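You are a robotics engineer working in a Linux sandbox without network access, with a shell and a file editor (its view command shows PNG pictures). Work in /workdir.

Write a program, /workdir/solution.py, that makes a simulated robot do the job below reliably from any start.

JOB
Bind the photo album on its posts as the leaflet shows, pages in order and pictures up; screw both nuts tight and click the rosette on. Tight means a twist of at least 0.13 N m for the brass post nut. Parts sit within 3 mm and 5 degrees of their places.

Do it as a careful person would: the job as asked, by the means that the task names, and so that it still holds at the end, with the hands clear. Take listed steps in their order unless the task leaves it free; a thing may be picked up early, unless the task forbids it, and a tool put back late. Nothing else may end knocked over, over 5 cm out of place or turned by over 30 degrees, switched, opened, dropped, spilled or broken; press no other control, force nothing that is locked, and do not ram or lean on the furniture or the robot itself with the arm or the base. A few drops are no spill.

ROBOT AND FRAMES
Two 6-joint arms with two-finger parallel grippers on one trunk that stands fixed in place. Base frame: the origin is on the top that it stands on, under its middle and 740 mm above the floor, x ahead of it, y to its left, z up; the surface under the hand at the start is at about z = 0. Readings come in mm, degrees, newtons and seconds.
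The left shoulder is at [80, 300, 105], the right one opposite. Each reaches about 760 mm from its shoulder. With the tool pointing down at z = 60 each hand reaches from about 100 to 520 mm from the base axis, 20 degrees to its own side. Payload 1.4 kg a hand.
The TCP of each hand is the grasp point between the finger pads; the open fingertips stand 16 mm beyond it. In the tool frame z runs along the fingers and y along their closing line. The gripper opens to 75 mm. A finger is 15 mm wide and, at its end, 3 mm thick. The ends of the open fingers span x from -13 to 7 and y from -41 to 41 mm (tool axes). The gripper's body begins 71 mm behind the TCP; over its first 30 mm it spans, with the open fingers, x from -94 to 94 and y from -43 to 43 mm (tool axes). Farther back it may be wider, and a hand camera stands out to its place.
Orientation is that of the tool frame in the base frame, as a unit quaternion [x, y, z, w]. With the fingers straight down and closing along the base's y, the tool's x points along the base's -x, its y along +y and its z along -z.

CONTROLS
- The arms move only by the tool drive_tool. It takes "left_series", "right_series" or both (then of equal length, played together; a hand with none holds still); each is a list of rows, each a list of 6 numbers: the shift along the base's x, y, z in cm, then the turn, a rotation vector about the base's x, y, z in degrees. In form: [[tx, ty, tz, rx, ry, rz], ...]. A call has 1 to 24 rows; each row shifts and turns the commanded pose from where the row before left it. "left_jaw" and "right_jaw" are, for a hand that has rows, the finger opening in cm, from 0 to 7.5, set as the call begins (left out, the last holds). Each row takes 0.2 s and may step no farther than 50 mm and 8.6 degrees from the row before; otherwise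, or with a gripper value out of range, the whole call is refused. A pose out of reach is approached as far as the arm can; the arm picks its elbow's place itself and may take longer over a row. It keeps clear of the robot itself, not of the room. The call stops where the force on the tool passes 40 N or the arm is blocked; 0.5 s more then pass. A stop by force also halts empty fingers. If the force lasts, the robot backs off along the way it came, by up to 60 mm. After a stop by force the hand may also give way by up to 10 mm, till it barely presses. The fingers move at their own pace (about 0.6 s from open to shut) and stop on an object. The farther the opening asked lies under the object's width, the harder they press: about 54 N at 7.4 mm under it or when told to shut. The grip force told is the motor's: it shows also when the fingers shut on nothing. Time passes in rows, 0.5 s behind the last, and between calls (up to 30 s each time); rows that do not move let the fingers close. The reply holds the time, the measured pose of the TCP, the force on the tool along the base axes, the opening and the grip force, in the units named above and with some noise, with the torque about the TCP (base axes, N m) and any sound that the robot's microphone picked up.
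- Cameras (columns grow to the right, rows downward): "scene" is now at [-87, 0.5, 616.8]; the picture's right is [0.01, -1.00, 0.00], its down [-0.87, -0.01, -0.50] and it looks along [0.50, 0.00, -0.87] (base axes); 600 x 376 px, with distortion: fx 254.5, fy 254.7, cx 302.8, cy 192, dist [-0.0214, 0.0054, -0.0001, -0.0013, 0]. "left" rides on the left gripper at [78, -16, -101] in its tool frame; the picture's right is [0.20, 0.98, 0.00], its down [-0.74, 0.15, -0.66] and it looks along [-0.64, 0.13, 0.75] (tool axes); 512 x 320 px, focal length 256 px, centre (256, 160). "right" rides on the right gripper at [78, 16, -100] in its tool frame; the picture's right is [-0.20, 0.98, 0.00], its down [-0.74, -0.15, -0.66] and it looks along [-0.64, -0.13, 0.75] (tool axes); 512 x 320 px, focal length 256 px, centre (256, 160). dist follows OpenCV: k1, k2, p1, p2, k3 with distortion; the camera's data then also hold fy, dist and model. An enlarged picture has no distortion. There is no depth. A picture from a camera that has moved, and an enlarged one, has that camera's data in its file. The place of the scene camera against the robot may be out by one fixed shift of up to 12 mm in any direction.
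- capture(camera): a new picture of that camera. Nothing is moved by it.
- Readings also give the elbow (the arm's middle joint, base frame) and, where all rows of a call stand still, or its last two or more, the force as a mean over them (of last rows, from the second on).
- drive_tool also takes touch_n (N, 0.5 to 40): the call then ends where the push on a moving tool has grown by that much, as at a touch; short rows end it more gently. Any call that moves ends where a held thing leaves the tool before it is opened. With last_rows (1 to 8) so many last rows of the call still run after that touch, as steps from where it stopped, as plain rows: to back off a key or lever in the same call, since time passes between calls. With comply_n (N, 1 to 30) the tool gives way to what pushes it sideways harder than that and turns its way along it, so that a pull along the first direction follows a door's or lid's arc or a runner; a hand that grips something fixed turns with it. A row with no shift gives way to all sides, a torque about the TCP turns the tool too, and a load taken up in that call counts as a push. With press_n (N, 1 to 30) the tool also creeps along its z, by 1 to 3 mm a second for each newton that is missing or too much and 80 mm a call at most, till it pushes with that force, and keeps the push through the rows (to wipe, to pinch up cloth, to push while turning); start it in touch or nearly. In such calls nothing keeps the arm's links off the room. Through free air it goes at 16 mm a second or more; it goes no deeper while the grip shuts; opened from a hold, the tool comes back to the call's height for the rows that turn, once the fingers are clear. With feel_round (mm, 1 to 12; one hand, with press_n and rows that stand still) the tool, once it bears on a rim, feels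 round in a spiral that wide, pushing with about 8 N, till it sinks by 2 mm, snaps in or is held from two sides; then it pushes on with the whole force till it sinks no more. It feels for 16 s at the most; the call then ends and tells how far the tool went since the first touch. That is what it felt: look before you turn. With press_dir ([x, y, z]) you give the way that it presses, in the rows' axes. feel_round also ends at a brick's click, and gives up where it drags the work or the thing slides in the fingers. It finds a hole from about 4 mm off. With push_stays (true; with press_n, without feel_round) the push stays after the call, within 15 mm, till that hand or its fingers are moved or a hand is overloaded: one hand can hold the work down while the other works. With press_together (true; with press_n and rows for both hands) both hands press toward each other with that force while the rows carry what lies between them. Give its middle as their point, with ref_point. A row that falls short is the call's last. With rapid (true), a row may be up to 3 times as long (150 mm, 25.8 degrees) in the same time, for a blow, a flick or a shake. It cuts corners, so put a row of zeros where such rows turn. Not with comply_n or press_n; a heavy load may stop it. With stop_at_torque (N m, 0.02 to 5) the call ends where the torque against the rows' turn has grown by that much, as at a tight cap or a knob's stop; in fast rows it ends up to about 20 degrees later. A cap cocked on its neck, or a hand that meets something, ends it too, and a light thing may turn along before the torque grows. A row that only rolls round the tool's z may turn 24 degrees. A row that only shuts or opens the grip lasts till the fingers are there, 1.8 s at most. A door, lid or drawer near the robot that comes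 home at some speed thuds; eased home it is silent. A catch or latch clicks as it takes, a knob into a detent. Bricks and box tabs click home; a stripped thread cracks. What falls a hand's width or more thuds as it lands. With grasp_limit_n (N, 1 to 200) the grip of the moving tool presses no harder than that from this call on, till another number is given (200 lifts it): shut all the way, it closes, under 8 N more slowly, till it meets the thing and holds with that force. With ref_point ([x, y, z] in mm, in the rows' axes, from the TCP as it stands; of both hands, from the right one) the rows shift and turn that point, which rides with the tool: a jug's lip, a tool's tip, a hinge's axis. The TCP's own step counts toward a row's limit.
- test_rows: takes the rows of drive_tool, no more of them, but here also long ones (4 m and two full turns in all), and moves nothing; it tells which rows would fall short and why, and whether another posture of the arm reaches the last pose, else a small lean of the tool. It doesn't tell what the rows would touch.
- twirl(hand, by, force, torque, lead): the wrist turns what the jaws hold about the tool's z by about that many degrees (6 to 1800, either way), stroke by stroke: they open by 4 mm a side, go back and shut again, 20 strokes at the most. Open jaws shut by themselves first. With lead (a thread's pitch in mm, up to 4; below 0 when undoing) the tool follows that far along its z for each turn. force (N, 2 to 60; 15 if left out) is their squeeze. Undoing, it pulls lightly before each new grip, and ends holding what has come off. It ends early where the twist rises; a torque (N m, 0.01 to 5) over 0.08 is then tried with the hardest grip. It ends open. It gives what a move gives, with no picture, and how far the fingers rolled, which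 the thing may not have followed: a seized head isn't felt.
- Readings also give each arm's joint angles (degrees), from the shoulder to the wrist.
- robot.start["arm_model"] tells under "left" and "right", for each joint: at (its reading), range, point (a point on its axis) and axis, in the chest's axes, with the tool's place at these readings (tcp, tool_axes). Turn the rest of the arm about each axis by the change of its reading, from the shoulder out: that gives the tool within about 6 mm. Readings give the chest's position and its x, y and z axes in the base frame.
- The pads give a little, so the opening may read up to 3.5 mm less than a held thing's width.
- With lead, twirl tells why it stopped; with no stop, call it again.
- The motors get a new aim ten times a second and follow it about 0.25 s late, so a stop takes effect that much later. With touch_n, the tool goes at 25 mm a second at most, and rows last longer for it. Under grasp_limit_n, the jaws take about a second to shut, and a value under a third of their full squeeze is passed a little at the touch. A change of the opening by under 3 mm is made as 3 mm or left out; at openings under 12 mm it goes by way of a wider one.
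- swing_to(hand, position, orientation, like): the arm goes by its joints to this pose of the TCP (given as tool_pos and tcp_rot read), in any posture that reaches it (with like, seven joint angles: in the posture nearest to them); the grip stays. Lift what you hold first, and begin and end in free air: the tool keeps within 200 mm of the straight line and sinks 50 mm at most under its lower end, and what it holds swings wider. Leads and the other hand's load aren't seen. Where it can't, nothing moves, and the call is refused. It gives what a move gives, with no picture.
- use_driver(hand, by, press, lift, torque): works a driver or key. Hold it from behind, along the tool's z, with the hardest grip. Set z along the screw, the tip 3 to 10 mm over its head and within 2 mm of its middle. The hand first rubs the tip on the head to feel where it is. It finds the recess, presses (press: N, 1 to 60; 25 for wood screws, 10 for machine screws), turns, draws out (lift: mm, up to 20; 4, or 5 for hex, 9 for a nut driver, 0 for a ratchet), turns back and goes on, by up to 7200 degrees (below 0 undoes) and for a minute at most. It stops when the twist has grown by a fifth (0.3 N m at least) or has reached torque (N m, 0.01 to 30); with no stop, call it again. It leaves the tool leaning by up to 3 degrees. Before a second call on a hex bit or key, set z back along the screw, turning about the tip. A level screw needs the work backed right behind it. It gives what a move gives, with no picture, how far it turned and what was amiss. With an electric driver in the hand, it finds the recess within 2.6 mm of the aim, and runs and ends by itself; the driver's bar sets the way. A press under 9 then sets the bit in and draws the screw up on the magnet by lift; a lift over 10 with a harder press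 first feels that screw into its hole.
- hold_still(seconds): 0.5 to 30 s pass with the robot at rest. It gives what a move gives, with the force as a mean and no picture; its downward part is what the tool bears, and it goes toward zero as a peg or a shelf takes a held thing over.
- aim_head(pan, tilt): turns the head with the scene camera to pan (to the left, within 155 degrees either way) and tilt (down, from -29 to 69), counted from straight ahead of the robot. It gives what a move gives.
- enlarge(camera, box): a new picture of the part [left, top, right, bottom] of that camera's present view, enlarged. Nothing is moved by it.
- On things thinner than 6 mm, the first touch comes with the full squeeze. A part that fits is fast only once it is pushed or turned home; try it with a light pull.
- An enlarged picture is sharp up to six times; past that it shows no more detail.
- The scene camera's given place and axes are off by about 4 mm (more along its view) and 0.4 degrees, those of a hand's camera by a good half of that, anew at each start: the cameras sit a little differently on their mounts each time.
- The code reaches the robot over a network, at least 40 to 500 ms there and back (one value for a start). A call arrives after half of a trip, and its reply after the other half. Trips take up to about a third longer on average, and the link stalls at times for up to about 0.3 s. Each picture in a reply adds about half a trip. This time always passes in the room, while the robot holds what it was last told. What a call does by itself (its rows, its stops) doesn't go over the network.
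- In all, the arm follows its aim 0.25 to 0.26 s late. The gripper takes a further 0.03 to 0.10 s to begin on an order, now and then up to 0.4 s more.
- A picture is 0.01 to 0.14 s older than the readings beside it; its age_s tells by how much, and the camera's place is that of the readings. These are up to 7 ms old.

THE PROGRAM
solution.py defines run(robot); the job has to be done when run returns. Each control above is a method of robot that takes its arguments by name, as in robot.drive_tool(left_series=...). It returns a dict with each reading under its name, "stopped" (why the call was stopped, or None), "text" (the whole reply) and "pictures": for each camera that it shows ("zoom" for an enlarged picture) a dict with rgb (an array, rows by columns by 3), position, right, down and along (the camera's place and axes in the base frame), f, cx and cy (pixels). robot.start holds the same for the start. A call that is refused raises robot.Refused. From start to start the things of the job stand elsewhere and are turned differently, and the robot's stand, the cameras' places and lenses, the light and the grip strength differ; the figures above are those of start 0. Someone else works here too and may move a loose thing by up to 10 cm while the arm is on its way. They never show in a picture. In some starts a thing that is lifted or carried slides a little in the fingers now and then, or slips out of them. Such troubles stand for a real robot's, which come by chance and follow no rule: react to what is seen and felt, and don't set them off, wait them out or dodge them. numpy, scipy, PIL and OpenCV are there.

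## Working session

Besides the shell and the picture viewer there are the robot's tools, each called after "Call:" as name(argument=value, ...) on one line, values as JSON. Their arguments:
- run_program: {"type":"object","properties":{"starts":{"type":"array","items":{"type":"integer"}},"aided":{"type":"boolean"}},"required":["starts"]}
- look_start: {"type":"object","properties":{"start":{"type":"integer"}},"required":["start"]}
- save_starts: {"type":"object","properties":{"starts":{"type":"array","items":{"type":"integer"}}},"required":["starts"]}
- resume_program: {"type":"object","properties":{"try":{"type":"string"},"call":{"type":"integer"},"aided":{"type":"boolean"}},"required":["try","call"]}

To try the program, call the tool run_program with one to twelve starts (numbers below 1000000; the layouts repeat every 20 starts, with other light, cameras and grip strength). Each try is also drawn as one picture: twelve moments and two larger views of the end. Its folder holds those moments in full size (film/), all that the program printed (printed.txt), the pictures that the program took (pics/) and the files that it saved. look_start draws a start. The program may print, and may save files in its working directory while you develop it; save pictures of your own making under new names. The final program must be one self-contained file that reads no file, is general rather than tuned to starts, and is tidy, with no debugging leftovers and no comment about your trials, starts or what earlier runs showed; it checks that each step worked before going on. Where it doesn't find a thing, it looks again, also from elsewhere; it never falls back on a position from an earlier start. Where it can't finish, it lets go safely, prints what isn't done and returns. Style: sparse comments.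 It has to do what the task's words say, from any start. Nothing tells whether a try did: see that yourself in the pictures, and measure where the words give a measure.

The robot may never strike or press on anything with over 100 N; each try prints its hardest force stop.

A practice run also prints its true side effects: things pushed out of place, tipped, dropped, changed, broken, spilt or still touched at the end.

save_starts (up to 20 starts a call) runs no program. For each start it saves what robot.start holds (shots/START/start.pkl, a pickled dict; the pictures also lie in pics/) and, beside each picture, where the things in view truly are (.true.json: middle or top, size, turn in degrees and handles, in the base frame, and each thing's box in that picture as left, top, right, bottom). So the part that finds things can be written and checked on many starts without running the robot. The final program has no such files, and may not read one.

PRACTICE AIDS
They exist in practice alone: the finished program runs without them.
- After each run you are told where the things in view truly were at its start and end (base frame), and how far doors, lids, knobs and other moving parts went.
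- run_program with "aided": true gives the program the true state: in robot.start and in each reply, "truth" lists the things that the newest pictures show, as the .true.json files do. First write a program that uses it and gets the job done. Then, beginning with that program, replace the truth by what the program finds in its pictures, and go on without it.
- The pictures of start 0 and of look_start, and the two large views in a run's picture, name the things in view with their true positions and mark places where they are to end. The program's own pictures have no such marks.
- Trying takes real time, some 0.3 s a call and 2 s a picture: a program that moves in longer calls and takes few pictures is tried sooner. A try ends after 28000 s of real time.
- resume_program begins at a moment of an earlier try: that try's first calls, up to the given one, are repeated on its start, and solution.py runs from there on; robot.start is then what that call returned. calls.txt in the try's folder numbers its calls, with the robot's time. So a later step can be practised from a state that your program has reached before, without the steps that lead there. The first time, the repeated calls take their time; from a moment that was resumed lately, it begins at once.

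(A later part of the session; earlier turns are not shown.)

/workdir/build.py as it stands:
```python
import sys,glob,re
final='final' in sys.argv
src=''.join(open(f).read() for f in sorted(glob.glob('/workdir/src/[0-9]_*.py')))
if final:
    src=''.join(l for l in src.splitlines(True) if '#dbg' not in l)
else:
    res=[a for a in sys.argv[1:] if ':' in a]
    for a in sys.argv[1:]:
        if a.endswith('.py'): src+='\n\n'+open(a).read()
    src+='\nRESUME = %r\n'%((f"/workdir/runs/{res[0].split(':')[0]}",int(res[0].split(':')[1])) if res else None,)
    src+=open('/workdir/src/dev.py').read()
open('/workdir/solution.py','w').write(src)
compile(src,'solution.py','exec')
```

```bash
cd /workdir; ls; wc -l src/*.py; grep -E "plan|round |gripped" runs/059_start174/log.txt | cut -c1-170 | head -70
```

```text
an.py
build.py
exp_base.py
kin.py
lay.txt
lib.py
mont.py
pics
replay.py
runs
shape_fit.py
shots
solution.py
src
start0
sub.py
vis0.py
   103 src/1_geom.py
   489 src/2_vision.py
   382 src/3_arm.py
   206 src/4_job.py
   294 src/5_flat.py
   256 src/6_round.py
   281 src/7_fit.py
     6 src/9_run.py
   132 src/dev.py
  2149 total
[20 12s 27r]    round nut [165.02 298.43  11.87] [-0. -0. -1.] (34, 0.58) 158.25
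[21 12s 28r]    round nut [252.85 245.11  13.37] [0. 0. 1.] (53, 0.72) 187.88
[22 12s 29r]    round rosette [113.05 117.28   9.28] [-0.  0.  1.] (32, 0.62) 271.04
[60 87s 85r] gripped blue 55.1 [0.5 0.4 1. ]
[113 147s 161r] gripped spacer 15.0 [ 1.6 -3.4  0.6]
[173 216s 270r] gripped yellow 54.9 [3.9 1.8 2.4]
[227 283s 344r] gripped spacer 15.0 [-0.1  0.8  0.1]
[279 343s 440r] gripped pink 55.1 [ 2.  -0.4 -0.4]
[317 387s 498r] gripped spacer 15.0 [ 2.5 -3.3 -0.4]
[363 438s 576r] gripped green 55.1 [-1.2  0.1  0.2]
[403 483s 634r] gripped spacer 15.0 [ 0.5  0.7 -0.2]
[447 539s 736r] gripped orange 54.9 [-1.2  0.9 -0.8]
[486 586s 803r] gripped spacer 14.8 [ 5.1 -1.4  3.2]
[526 632s 912r] gripped cover 55.1 [-3.2  0.3 -0.1]
[632 690s 1046r] plan nut [168.02 301.85   4.5 ] [-0. -0. -1.] left ((30, 0, 0), 0, 0, np.int64(0), np.False_) 7 (array([224.89, 148.36,  28.  ]), 240.0)
[634 709s 1048r]    round nut [167.69 303.27   2.24] [-0.  0. -1.] (45, 0.42) 187.01
[636 712s 1052r]    round nut [167.74 302.86   4.77] [-0.  0. -1.] (37, 0.52) 155.58
[640 719s 1056r] gripped nut 19.6 [0.5 0.1 0.3]
[655 743s 1094r]    round nut [226.97 144.57  13.1 ] [-0. -0. -1.] (34, 0.61) 175.35
[656 743s 1103r] plan nut [226.77 144.49  13.5 ] [-0. -0. -1.] right ((60, -48, 0), 0, 0, np.int64(36), np.False_) 7 True
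[657 743s 1104r] plan nut [226.77 144.49  13.5 ] [-0. -0. -1.] right ((75, -48, 0), 0, 0, np.int64(36), np.False_) 7 True
[658 743s 1104r] plan nut [226.77 144.49  13.5 ] [-0. -0. -1.] right ((45, -48, 0), 0, 0, np.int64(36), np.False_) 7 True
[659 743s 1104r] plan nut [226.77 144.49  13.5 ] [-0. -0. -1.] right ((30, -48, 0), 0, 0, np.int64(36), np.False_) 7 True
[660 743s 1105r] plan nut [226.77 144.49  13.5 ] [-0. -0. -1.] left ((15, -48, 0), 0, 0, np.int64(36), np.False_) 7 True
[661 743s 1105r] plan nut [226.77 144.49  13.5 ] [-0. -0. -1.] right ((15, -48, 0), 0, 0, np.int64(36), np.False_) 7 True
[662 743s 1106r] plan nut [226.77 144.49  13.5 ] [-0. -0. -1.] left ((0, -48, 0), 0, 0, np.int64(36), np.False_) 7 True
[663 743s 1106r] plan nut [226.77 144.49  13.5 ] [-0. -0. -1.] right ((0, -48, 0), 0, 0, np.int64(36), np.False_) 7 True
[665 743s 1107r] plan nut [226.77 144.49  13.5 ] [-0. -0. -1.] left ((210, 30, 0), 0, 0, np.int64(-50), np.False_) 7 (array([259.55, 211.67,  26.1 ]), 270.0)
[668 760s 1112r]    round nut [225.15 145.22  12.49] [ 0. -0. -1.] (43, 0.62) 161.79
[670 763s 1118r]    round nut [225.15 145.22  12.49] [0. 0. 1.] (0, 0.0) -179.72
[672 766s 1127r] plan nut [250.01 243.18  18.5 ] [0. 0. 1.] left ((0, 0, 0), 0, 0, None, np.True_) 7 True
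[674 777s 1132r]    round nut [249.57 244.43  19.4 ] [ 0. -0.  1.] (66, 0.67) 185.02
[676 780s 1136r]    round nut [249.42 244.27  19.07] [0. 0. 1.] (67, 0.69) 179.69
[680 788s 1142r] gripped nut 19.9 [-0.3  0.  -1.1]
[757 879s 1274r]    round nut [243.91  66.89  12.48] [-0.  0. -1.] (33, 0.59) 175.53
[760 879s 1279r]    round nut [364.46 -78.26  14.52] [ 0.96 -0.26 -0.14] (40, 0.75) 178.98
[761 879s 1287r] plan nut [243.36  66.81  13.5 ] [-0.  0. -1.] left ((315, -48, 0), 0, 0, np.int64(36), np.False_) 7 True
[762 879s 1288r] plan nut [243.36  66.81  13.5 ] [-0.  0. -1.] left ((330, -48, 0), 0, 0, np.int64(36), np.False_) 7 True
[763 879s 1288r] plan nut [243.36  66.81  13.5 ] [-0.  0. -1.] left ((300, -48, 0), 0, 0, np.int64(36), np.False_) 7 True
[764 879s 1289r] plan nut [243.36  66.81  13.5 ] [-0.  0. -1.] left ((345, -48, 0), 0, 0, np.int64(36), np.False_) 7 True
[765 879s 1289r] plan nut [243.36  66.81  13.5 ] [-0.  0. -1.] left ((285, -48, 0), 0, 0, np.int64(36), np.False_) 7 True
[766 879s 1289r] plan nut [243.36  66.81  13.5 ] [-0.  0. -1.] left ((0, -48, 0), 0, 0, np.int64(36), np.False_) 7 True
[767 879s 1290r] plan nut [243.36  66.81  13.5 ] [-0.  0. -1.] right ((0, -48, 0), 0, 0, np.int64(36), np.False_) 7 True
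[768 879s 1290r] plan nut [243.36  66.81  13.5 ] [-0.  0. -1.] left ((270, -48, 0), 0, 0, np.int64(36), np.False_) 7 True
[769 879s 1291r] plan nut [243.36  66.81  13.5 ] [-0.  0. -1.] left ((15, -48, 0), 0, 0, np.int64(36), np.False_) 7 True
[770 879s 1291r] plan nut [243.36  66.81  13.5 ] [-0.  0. -1.] right ((15, -48, 0), 0, 0, np.int64(36), np.False_) 7 True
[771 879s 1292r] plan nut [243.36  66.81  13.5 ] [-0.  0. -1.] right ((30, -48, 0), 0, 0, np.int64(36), np.False_) 7 True
[772 879s 1292r] plan nut [243.36  66.81  13.5 ] [-0.  0. -1.] right ((45, -48, 0), 0, 0, np.int64(36), np.False_) 7 True
[773 879s 1293r] plan nut [243.36  66.81  13.5 ] [-0.  0. -1.] right ((60, -48, 0), 0, 0, np.int64(36), np.False_) 7 True
[774 879s 1293r] plan nut [243.36  66.81  13.5 ] [-0.  0. -1.] right ((135, -48, 0), 0, 0, np.int64(36), np.False_) 7 True
[776 879s 1295r] plan nut [243.36  66.81  13.5 ] [-0.  0. -1.] left ((195, 30, 0), 0, 0, np.int64(-50), np.False_) 7 (array([259.96, 261.67,  26.09]), 270.0)
[779 903s 1299r]    round nut [242.13  66.53   9.14] [-0. -0. -1.] (40, 0.56) 159.85
[781 906s 1302r]    round nut [241.53  66.36   7.97] [-0.  0. -1.] (29, 0.41) 154.17
[787 916s 1336r] gripped nut 19.4 [-1.5 -2.1  5.6]
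[802 939s 1374r]    round nut [266.47 248.95  14.55] [-0. -1.  0.] (54, 0.77) 153.06
[804 939s 1378r] plan nut [263.77 247.15  19.24] [-0. -1.  0.] right ((90.0, -48, 0), 0, 0, np.int64(34), np.True_) 7 (array([260.9 ,  42.27,  29.99]), 300.0)
[807 950s 1383r]    round nut [263.15 246.02  20.94] [-0. -1. -0.] (71, 0.61) 140.04
[813 959s 1392r] gripped nut 19.9 [-0.2  0.9  0.8]
[829 985s 1418r]    round nut [265.41  46.98  12.48] [0. 0. 1.] (53, 0.71) 184.39
[830 985s 1426r] plan nut [261.96  46.68  18.5 ] [0. 0. 1.] left ((210, 0, 0), 0, 0, None, np.True_) 7 True
[833 998s 1430r]    round nut [260.78  46.11  18.29] [-0. -0.  1.] (59, 0.65) 191.1
[835 1000s 1432r]    round nut [261.05  46.62  19.15] [-0. -0.  1.] (59, 0.66) 184.49
[840 1010s 1441r] gripped nut 19.8 [-0.1 -0.2 -0.4]
[971 1218s 1832r] plan nut [360.66 -77.46  19.66] [ 0.96 -0.26 -0.14] right ((-15.0, 0, 0), 6.33, 0, np.int64(-8), np.False_) 7 (array([254.99,  48.68,  35.71]), 330.0)
[973 1224s 1838r]    round nut [360.4  -78.69  20.54] [ 0.95 -0.31 -0.  ] (50, 0.72) 163.03
[975 1229s 1846r]    round nut [359.67 -78.33  20.02] [ 0.95 -0.31 -0.1 ] (40, 0.58) 164.46
[979 1241s 1852r] gripped nut 19.4 [-0.8 -0.6  0.8]
[995 1262s 1870r]    round nut [266.42  47.08  15.27] [ 0.87 -0.5  -0.  ] (31, 0.6) 161.23
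[997 1262s 1876r] plan nut [264.14  46.88  19.21] [ 0.87 -0.5  -0.  ] right ((-30.0, 30, 0), 0, 0, np.int64(-50), np.True_) 7 (array([212.99,  47.06,  24.96]), 360.0)
[999 1270s 1879r]    round nut [260.98  45.97  20.15] [ 0.84 -0.54 -0.  ] (42, 0.7) 125.03
```

```bash
cd /workdir; cat src/6_round.py
```

```text
GRIP_TILTS, DROP_TILTS = (0, -12, 12, -22, 22, -30, 30, -40, -48), np.arange(-56, 41, 2)
Way = namedtuple('Way', 'cost arm angles rise skew after rights')


class Handler(Stacker):
    """Finds the nuts and the rosette, and regrips them on the mat till they sit upright in the fingers."""

    def ground(self, point, radius):
        """How high the ground stands on three rings round a point, the innermost first."""
        rings = point + lathe([(4, 0), (0.65 * radius, 0), (radius, 0)], n=12)
        return self.heights(*self.rounds)[tuple(self.cells(rings).T)].reshape(3, 12)

    def leans(self, kind, point):
        """The angles that a round part can rest at: any at the mat's edge or next to something, else only a few."""
        if np.ptp(self.ground(point, 14)) > 1:
            return range(20, 170, 14)
        return (48, 90) if kind == 'nut' else (90,)

    def lies_free(self, thing):
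        """Whether a round part lies on the mat or the table with nothing under its rim that could tip it."""
        ground = self.ground(middle(thing), RADIUS[thing.kind])
        return ground.max() < min(ground[0].min(), MAT) + 1

    def screen(self, view, point=None):
        """Hides the album and the flat parts in a view; with a point, only those that may stand before it."""
        for thing in self.loose + self.stack + self.fitted:
            if point is None or (np.linalg.norm(thing.p - view.camera.p) < np.linalg.norm(point - view.camera.p)
                                 and thing.points()[:, 2].max() > point[2] - 3):
                view.hide(thing.points(), 1)
        return view

    def note_rounds(self, view, kinds, closer, z=14.0):
        """Adds the round parts that show in a view at about that height; `closer` gives an enlarged view of a point."""
        corners = carry(self.board, block((-340, 200), (-300, 300), (0,)))
        for kind in kinds:
            for point in spot_round(view, kind, *list(zip(corners.min(0), corners.max(0)))[:2], z):
                x, y, _ = carry(inv(self.board), point)
                new = all(np.linalg.norm((middle(t) - point)[:2]) > 16 for t in self.rounds + self.fitted)
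                if x < BOARD[0][1] and abs(y) < 300 and new:
                    near = self.screen(closer(point + block(*[(-32, 32)] * 3)), point)
                    thing = read_round(kind, [near], point, self.leans(kind, point))
                    if thing is not None:
                        thing.views = [near]
                        self.rounds.append(self.grounded(thing, near))

    def grounded(self, thing, view):
        """Slides a part along the line of sight till it rests on the album, the mat or the table."""
        floor = MAT if self.inside_mat(middle(thing)) > (-5 if lean(thing.T) % 180 < 5 else 8) else TABLE
        if self.stack and middle(thing)[2] > 40:
            floor = MAT + self.seat_height()
        ray = middle(thing) - view.camera.p
        low = carry(thing.T, lathe([(RADIUS[thing.kind], 0)]))[:, 2].min() if thing.kind == 'rosette' else np.inf
        thing.T = shift(*ray * (floor - min(low, thing.points()[:, 2].min())) / ray[2]) @ thing.T
        return thing

    def lacking(self):
        have = [t.kind for t in self.rounds + self.fitted]
        return [kind for kind, count in (('nut', 2), ('rosette', 1)) if have.count(kind) < count]

    def scan(self):
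        """Looks for the missing round parts with the scene camera."""
        for xs, ys in ((a, b) for a in ((-340, -60), (-100, 210)) for b in ((-300, 20), (-20, 300))):
            if self.lacking():
                view = self.screen(self.head.look(carry(self.board, block(xs, ys, (14,)))))
                self.note_rounds(view, self.lacking(), self.head.look)
        if self.stack and self.lacking():
            view = self.head.look(around(self.stack[-1], 25))
            self.note_rounds(view, self.lacking(), self.head.look, MAT + self.seat_height() + 8)

    def search(self, kind):
        """A round part of that kind: a known one, else one found with the arms folded away or by a hand's camera."""
        def known():
            return next((t for t in self.rounds if t.kind == kind), None)

        for degrees in (20, 80):
            if known() is None:
                for arm in self.arms:
                    arm.park(degrees)
                self.scan()
        for arm in sorted(self.arms, key=lambda a: a.span(self.posts.p)):
            poses = [shift(*arm.pivots[0, :2], 150) @ spin(z=arm.sign * a) @ shift(x=230) @ pointing(arm.sign * roll)
                     for a, roll in ((10, 105), (40, -105), (100, -105), (-30, -105))]
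            poses += [arm.within_reach(self.board @ shift(x, arm.sign * y, 140) @ pointing(-arm.sign * 45, 0))
                      for x, y in ((30, 0), (40, 160))]
            for T in poses:
                if known() is None and arm.room(arm.solve(T)) > 1:
                    self.other(arm).park()
                    arm.travel(T, 75)
                    self.note_rounds(self.screen(arm.look()), [kind], arm.look)
        if known() is None:
            raise Trouble(f'no {kind} is to be seen')
        return known()

    def grip_pose(self, thing, yaw, tilt, roll):
        """The tool pose that has the finger pads on a round part's rim, the tips just off the floor."""
        R, w, centre = spin(z=yaw) @ spin(x=roll) @ pointing(0, tilt), min(1, abs(tilt) / 45), middle(thing)
        corner = min(carry(R, TIP), key=lambda c: c[2])
        anchor = carry(R, (-1.5, 0, FINGERTIP)) * (1 - w) + corner * w
        height = max(centre[2] - 6 - w, thing.points()[:, 2].min() + (2.5 if thing.kind == 'nut' else 0.5))
        return shift(*(centre - anchor)[:2], height - corner[2]) @ R

    def righting(self, held):
        """For a part given in the tool's frame: how many grips remain at best, and the tilt to set it down at."""
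        ups = np.array([pointing(0, t)[2, :3] for t in DROP_TILTS])
        angle = np.degrees(np.arccos(np.clip(ups @ held.T[:3, 2], -1, 1)))
        free = (ups @ np.vstack(FLANKS).T).min(1) > (ups @ np.vstack([held.points(), TIP]).T).min(1) + 6
        on_edge = np.abs(angle - 90) < (18 if held.kind == 'nut' else 10)
        left = np.select([~free, angle < 24, on_edge, angle > 172],
                         [9, 1 + angle / 40, 2 + np.abs(angle - 90) / 40, 3], 9)
        return min(zip(left + np.abs(DROP_TILTS) / 400, DROP_TILTS))

    def set_down_pose(self, thing, arm, T, tilt, upright, user):
        """Where on the bare mat an arm that grips a part at T can set it down at a tilt, and go on from there."""
        plan, hand, hold = self.heights(thing), skin(2 * RADIUS[thing.kind] + 16), inv(T) @ thing.T
        choices = []
        for spot in carry(self.board, block((-125, -90), (-100, -50, 0, 50, 100), (MAT,))):
            if plan[tuple(self.cells(spot + lathe([(0, 0), (14, 0), (28, 0)], n=12)).T)].max() > MAT + 1:
                continue
            if user.room(user.solve(shift(*spot[:2], 40) @ pointing(user.bearing(spot)))) < 3:
                continue
            for yaw in range(-120, 121, 30):
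                poses = []
                for t in (tilt,) if upright else (tilt, -40, 30):
                    held = Thing(thing.kind, pointing(yaw, t) @ hold)
                    low = min(held.points()[:, 2].min() - 2 * (thing.kind == 'rosette'),
                              carry(pointing(yaw, t), TIP)[:, 2].min() - 1.5)
                    poses.append(shift(*(spot - middle(held))[:2], MAT - low) @ pointing(yaw, t))
                if min(self.clearance(plan, P, hand) for P in poses) > 0:
                    room = min(arm.room(arm.solve(Q)) for P in poses for Q in (P, hover(P)))
                    choices.append((min(room, 15) + min(arm.span(spot), 300) / 30 - 99 * (room < 2), poses))
        for score, poses in sorted(choices, key=lambda c: -c[0])[:6]:
            if score > 0 and arm.allows([hover(poses[0]), poses[0]] + [Q for P in poses[1:] for Q in (hover(P), P)]):
                return poses[0]
        return None

    def ways(self, thing, user):
        """Grips on a round part, best first. Those not across its rim only serve to get it away from something."""
        axis, plan, hand = thing.T[:3, 2], self.heights(thing), skin(2 * RADIUS[thing.kind] + 16)
        if abs(axis[2]) < 0.99:
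            yaws = [(np.degrees(np.arctan2(axis[1], axis[0])) + a, a % 180) for a in range(0, 360, 30)]
        elif thing.kind == 'nut':
            yaws = [(a, 0) for a in range(0, 360, 15)]
        else:
            yaws = [(heading(thing.T) + a, 0) for a in range(15, 360, 30)]
        cramped, upright = self.nearer(thing).span(thing.p) < CRAMPED, axis[2] > 0.999 and self.lies_free(thing)
        choices = []
        for (yaw, skew), tilt, roll in product(yaws, GRIP_TILTS, (0, -10, 10) if cramped else (0,)):
            T = self.grip_pose(thing, yaw, tilt, roll)
            rise = max(0, 0.5 - self.clearance(plan, T, hand))
            if rise > (10 if skew else 7 if thing.kind == 'nut' or axis[2] < 0.99 else 5):
                continue
            if skew:
                left, after = 14 + 3 * (skew != 90), tilt
            else:
                left, after = self.righting(Thing(thing.kind, inv(shift(z=rise) @ T) @ thing.T))
            for arm in self.arms:
                room = arm.room(arm.solve(T))
                room = min(room, arm.room(arm.solve(arm.above(T)))) if room > 1 else room
                final = upright and arm is user and tilt == roll == 0 and rise < (1.5 if thing.kind == 'nut' else 1)
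                cost = (0 if final else left) + rise / 8 + max(0, rise - 3) + abs(tilt) / 150 - min(room, 20) / 50
                if room > 1:
                    choices.append(Way(cost, arm, (yaw, tilt, roll), rise, skew, None if final else after, left < 1.9))
        return sorted(choices, key=lambda way: way.cost)[:300]

    def plan_round(self, thing, user):
        """The best of those grips that the robot's own body leaves room for, with the pose to set the part down at."""
        ways = self.ways(thing, user)
        for skewed, spare, way in product((False, True), (7, 0), ways):
            if bool(way.skew) != skewed:
                continue
            arm, T = way.arm, shift(z=way.rise) @ self.grip_pose(thing, *way.angles)
            self.other(arm).park()
            inward = unit((arm.pivots[0] - thing.p) * [1, 1, 0] - 60 * UP)
            if arm.allows([arm.above(T), shift(z=25) @ T, T, shift(*spare * inward) @ T]):
                down = None if way.after is None else self.set_down_pose(thing, arm, T, way.after, way.rights, user)
                DBG.log('plan', thing.kind, middle(thing), thing.T[:3, 2], arm.side, way[2:], spare, down is None or (down[:3, 3], heading(down) + 180))  #dbg
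                if way.after is None or down is not None:
                    return way, down
        arm = self.nearer(thing)
        self.other(arm).park()
        arm.travel(arm.above(shift(*thing.p) @ pointing(arm.bearing(thing.p) + 90)), 75)
        self.look_again(arm, thing)
        raise Trouble(f'the {thing.kind} cannot be gripped where it lies')

    def look_again(self, arm, thing):
        """Measures a round part with a hand's camera; false if it lies otherwise than thought, or is gone."""
        was, axis = middle(thing), thing.T[:3, 2]
        view = self.screen(arm.look(was + block(*[(-36, 36)] * 3)), was)
        if not view.sees(was + block(*[(-5, 5)] * 3)).any():
            return True
        steep = unit(view.camera.p - was)[2] > 0.5
        spots = spot_round(view, thing.kind, *(was[:2, None] + [-14, 14]), was[2]) if steep else []
        spot = min(spots, key=lambda p: np.linalg.norm(p - was), default=was)
        if np.linalg.norm(spot - was) > 12:
            thing.views = []
        found = read_round(thing.kind, thing.views[-6:] + [view], spot, self.leans(thing.kind, spot))
        if found is None:
            self.rounds.remove(thing)
            return False
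        thing.T, thing.views = found.T, thing.views + [view]
        return thing.T[:3, 2] @ axis > 0.98 and np.linalg.norm(middle(thing) - was) < 14

    def holds(self, arm, thing):
        """Checks by the opening and the hand's camera that a round part is in the fingers, and notes where."""
        thing.T = arm.T @ self.hold
        view = arm.look(middle(thing) + block(*[(-30, 30)] * 3))
        fit = Fit([view], [thing], {thing: spread(2, 2)}, (4, 2, 1))
        DBG.log('holds', arm.gap, carry(inv(arm.T), middle(thing)), between(arm.T @ self.hold, thing.T) * DEG, fit.count())  #dbg
        self.hold = inv(arm.T) @ thing.T
        return abs(arm.gap + 1 - 2 * RADIUS[thing.kind]) < 4 and fit.holds(hits=8, share=0.25)

    def fetch(self, kind, user):
        """Ends with a nut or the rosette upright in the fingers of that arm, clear of everything."""
        for _ in range(14):
            thing = self.search(kind)
            way, down = self.plan_round(thing, user)
            arm = way.arm

            def grip():
                return shift(z=way.rise) @ self.grip_pose(thing, *way.angles)

            arm.travel(arm.above(grip()), 75)
            if way.angles[1] > -25 and not self.look_again(arm, thing):
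                continue
            arm.move(shift(z=24) @ grip(), jaw=2 * RADIUS[kind] + 16, pace=20)
            if not self.look_again(arm, thing):
                arm.rise()
                continue
            arm.move(shift(z=8) @ grip(), pace=8)
            arm.move(grip(), pace=4, within=1.0)
            DBG.log('at grip', between(grip(), arm.T) * DEG, arm.force)  #dbg
            self.rounds.remove(thing)
            if not arm.grip(thing, 2 * RADIUS[kind], thickness(kind) if way.skew else 2 * RADIUS[kind]):
                arm.jaw(2 * RADIUS[kind] + 16)
                arm.rise()
                continue
            self.hold = inv(arm.T) @ thing.T
            self.hold = shift(y=-carry(self.hold, (0, 0, 9))[1]) @ self.hold
            arm.slide(np.r_[0, 0, 20, 0, 0, 0], pace=10)
            arm.move(arm.above(arm.T), pace=20)
            if not way.skew and not self.holds(arm, thing):
                arm.put_back()
                continue
            if down is None:
                return thing
            arm.travel(hover(down))
            self.locate(arm, arm.look())
            arm.set_down(down)
            thing.T = down @ self.hold
            arm.park()
            view = self.head.look(middle(thing) + block((-70, 70), (-70, 70), (0,)))
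            self.note_rounds(self.screen(view), [kind], self.head.look)
            self.rounds.sort(key=lambda t: np.linalg.norm(t.p - thing.p))
        raise Trouble(f'the {kind} was not got into the fingers')
```

```bash
cd /workdir; python3 build.py final; python3 /tmp/lint.py; wc solution.py; grep -nE "DBG|dbg|open\(|pickle|truth" solution.py | head; cp solution.py /tmp/final_060.py; grep -n "#" solution.py | head -40
```

```text
unused def run
1973 lines; >120: 0 >130: 0 max 120 docstrings 112 comments 1
[]
 1973 12163 97391 solution.py
106:# Colours as (log red/green, log blue/green), relative to the grey mat.
```

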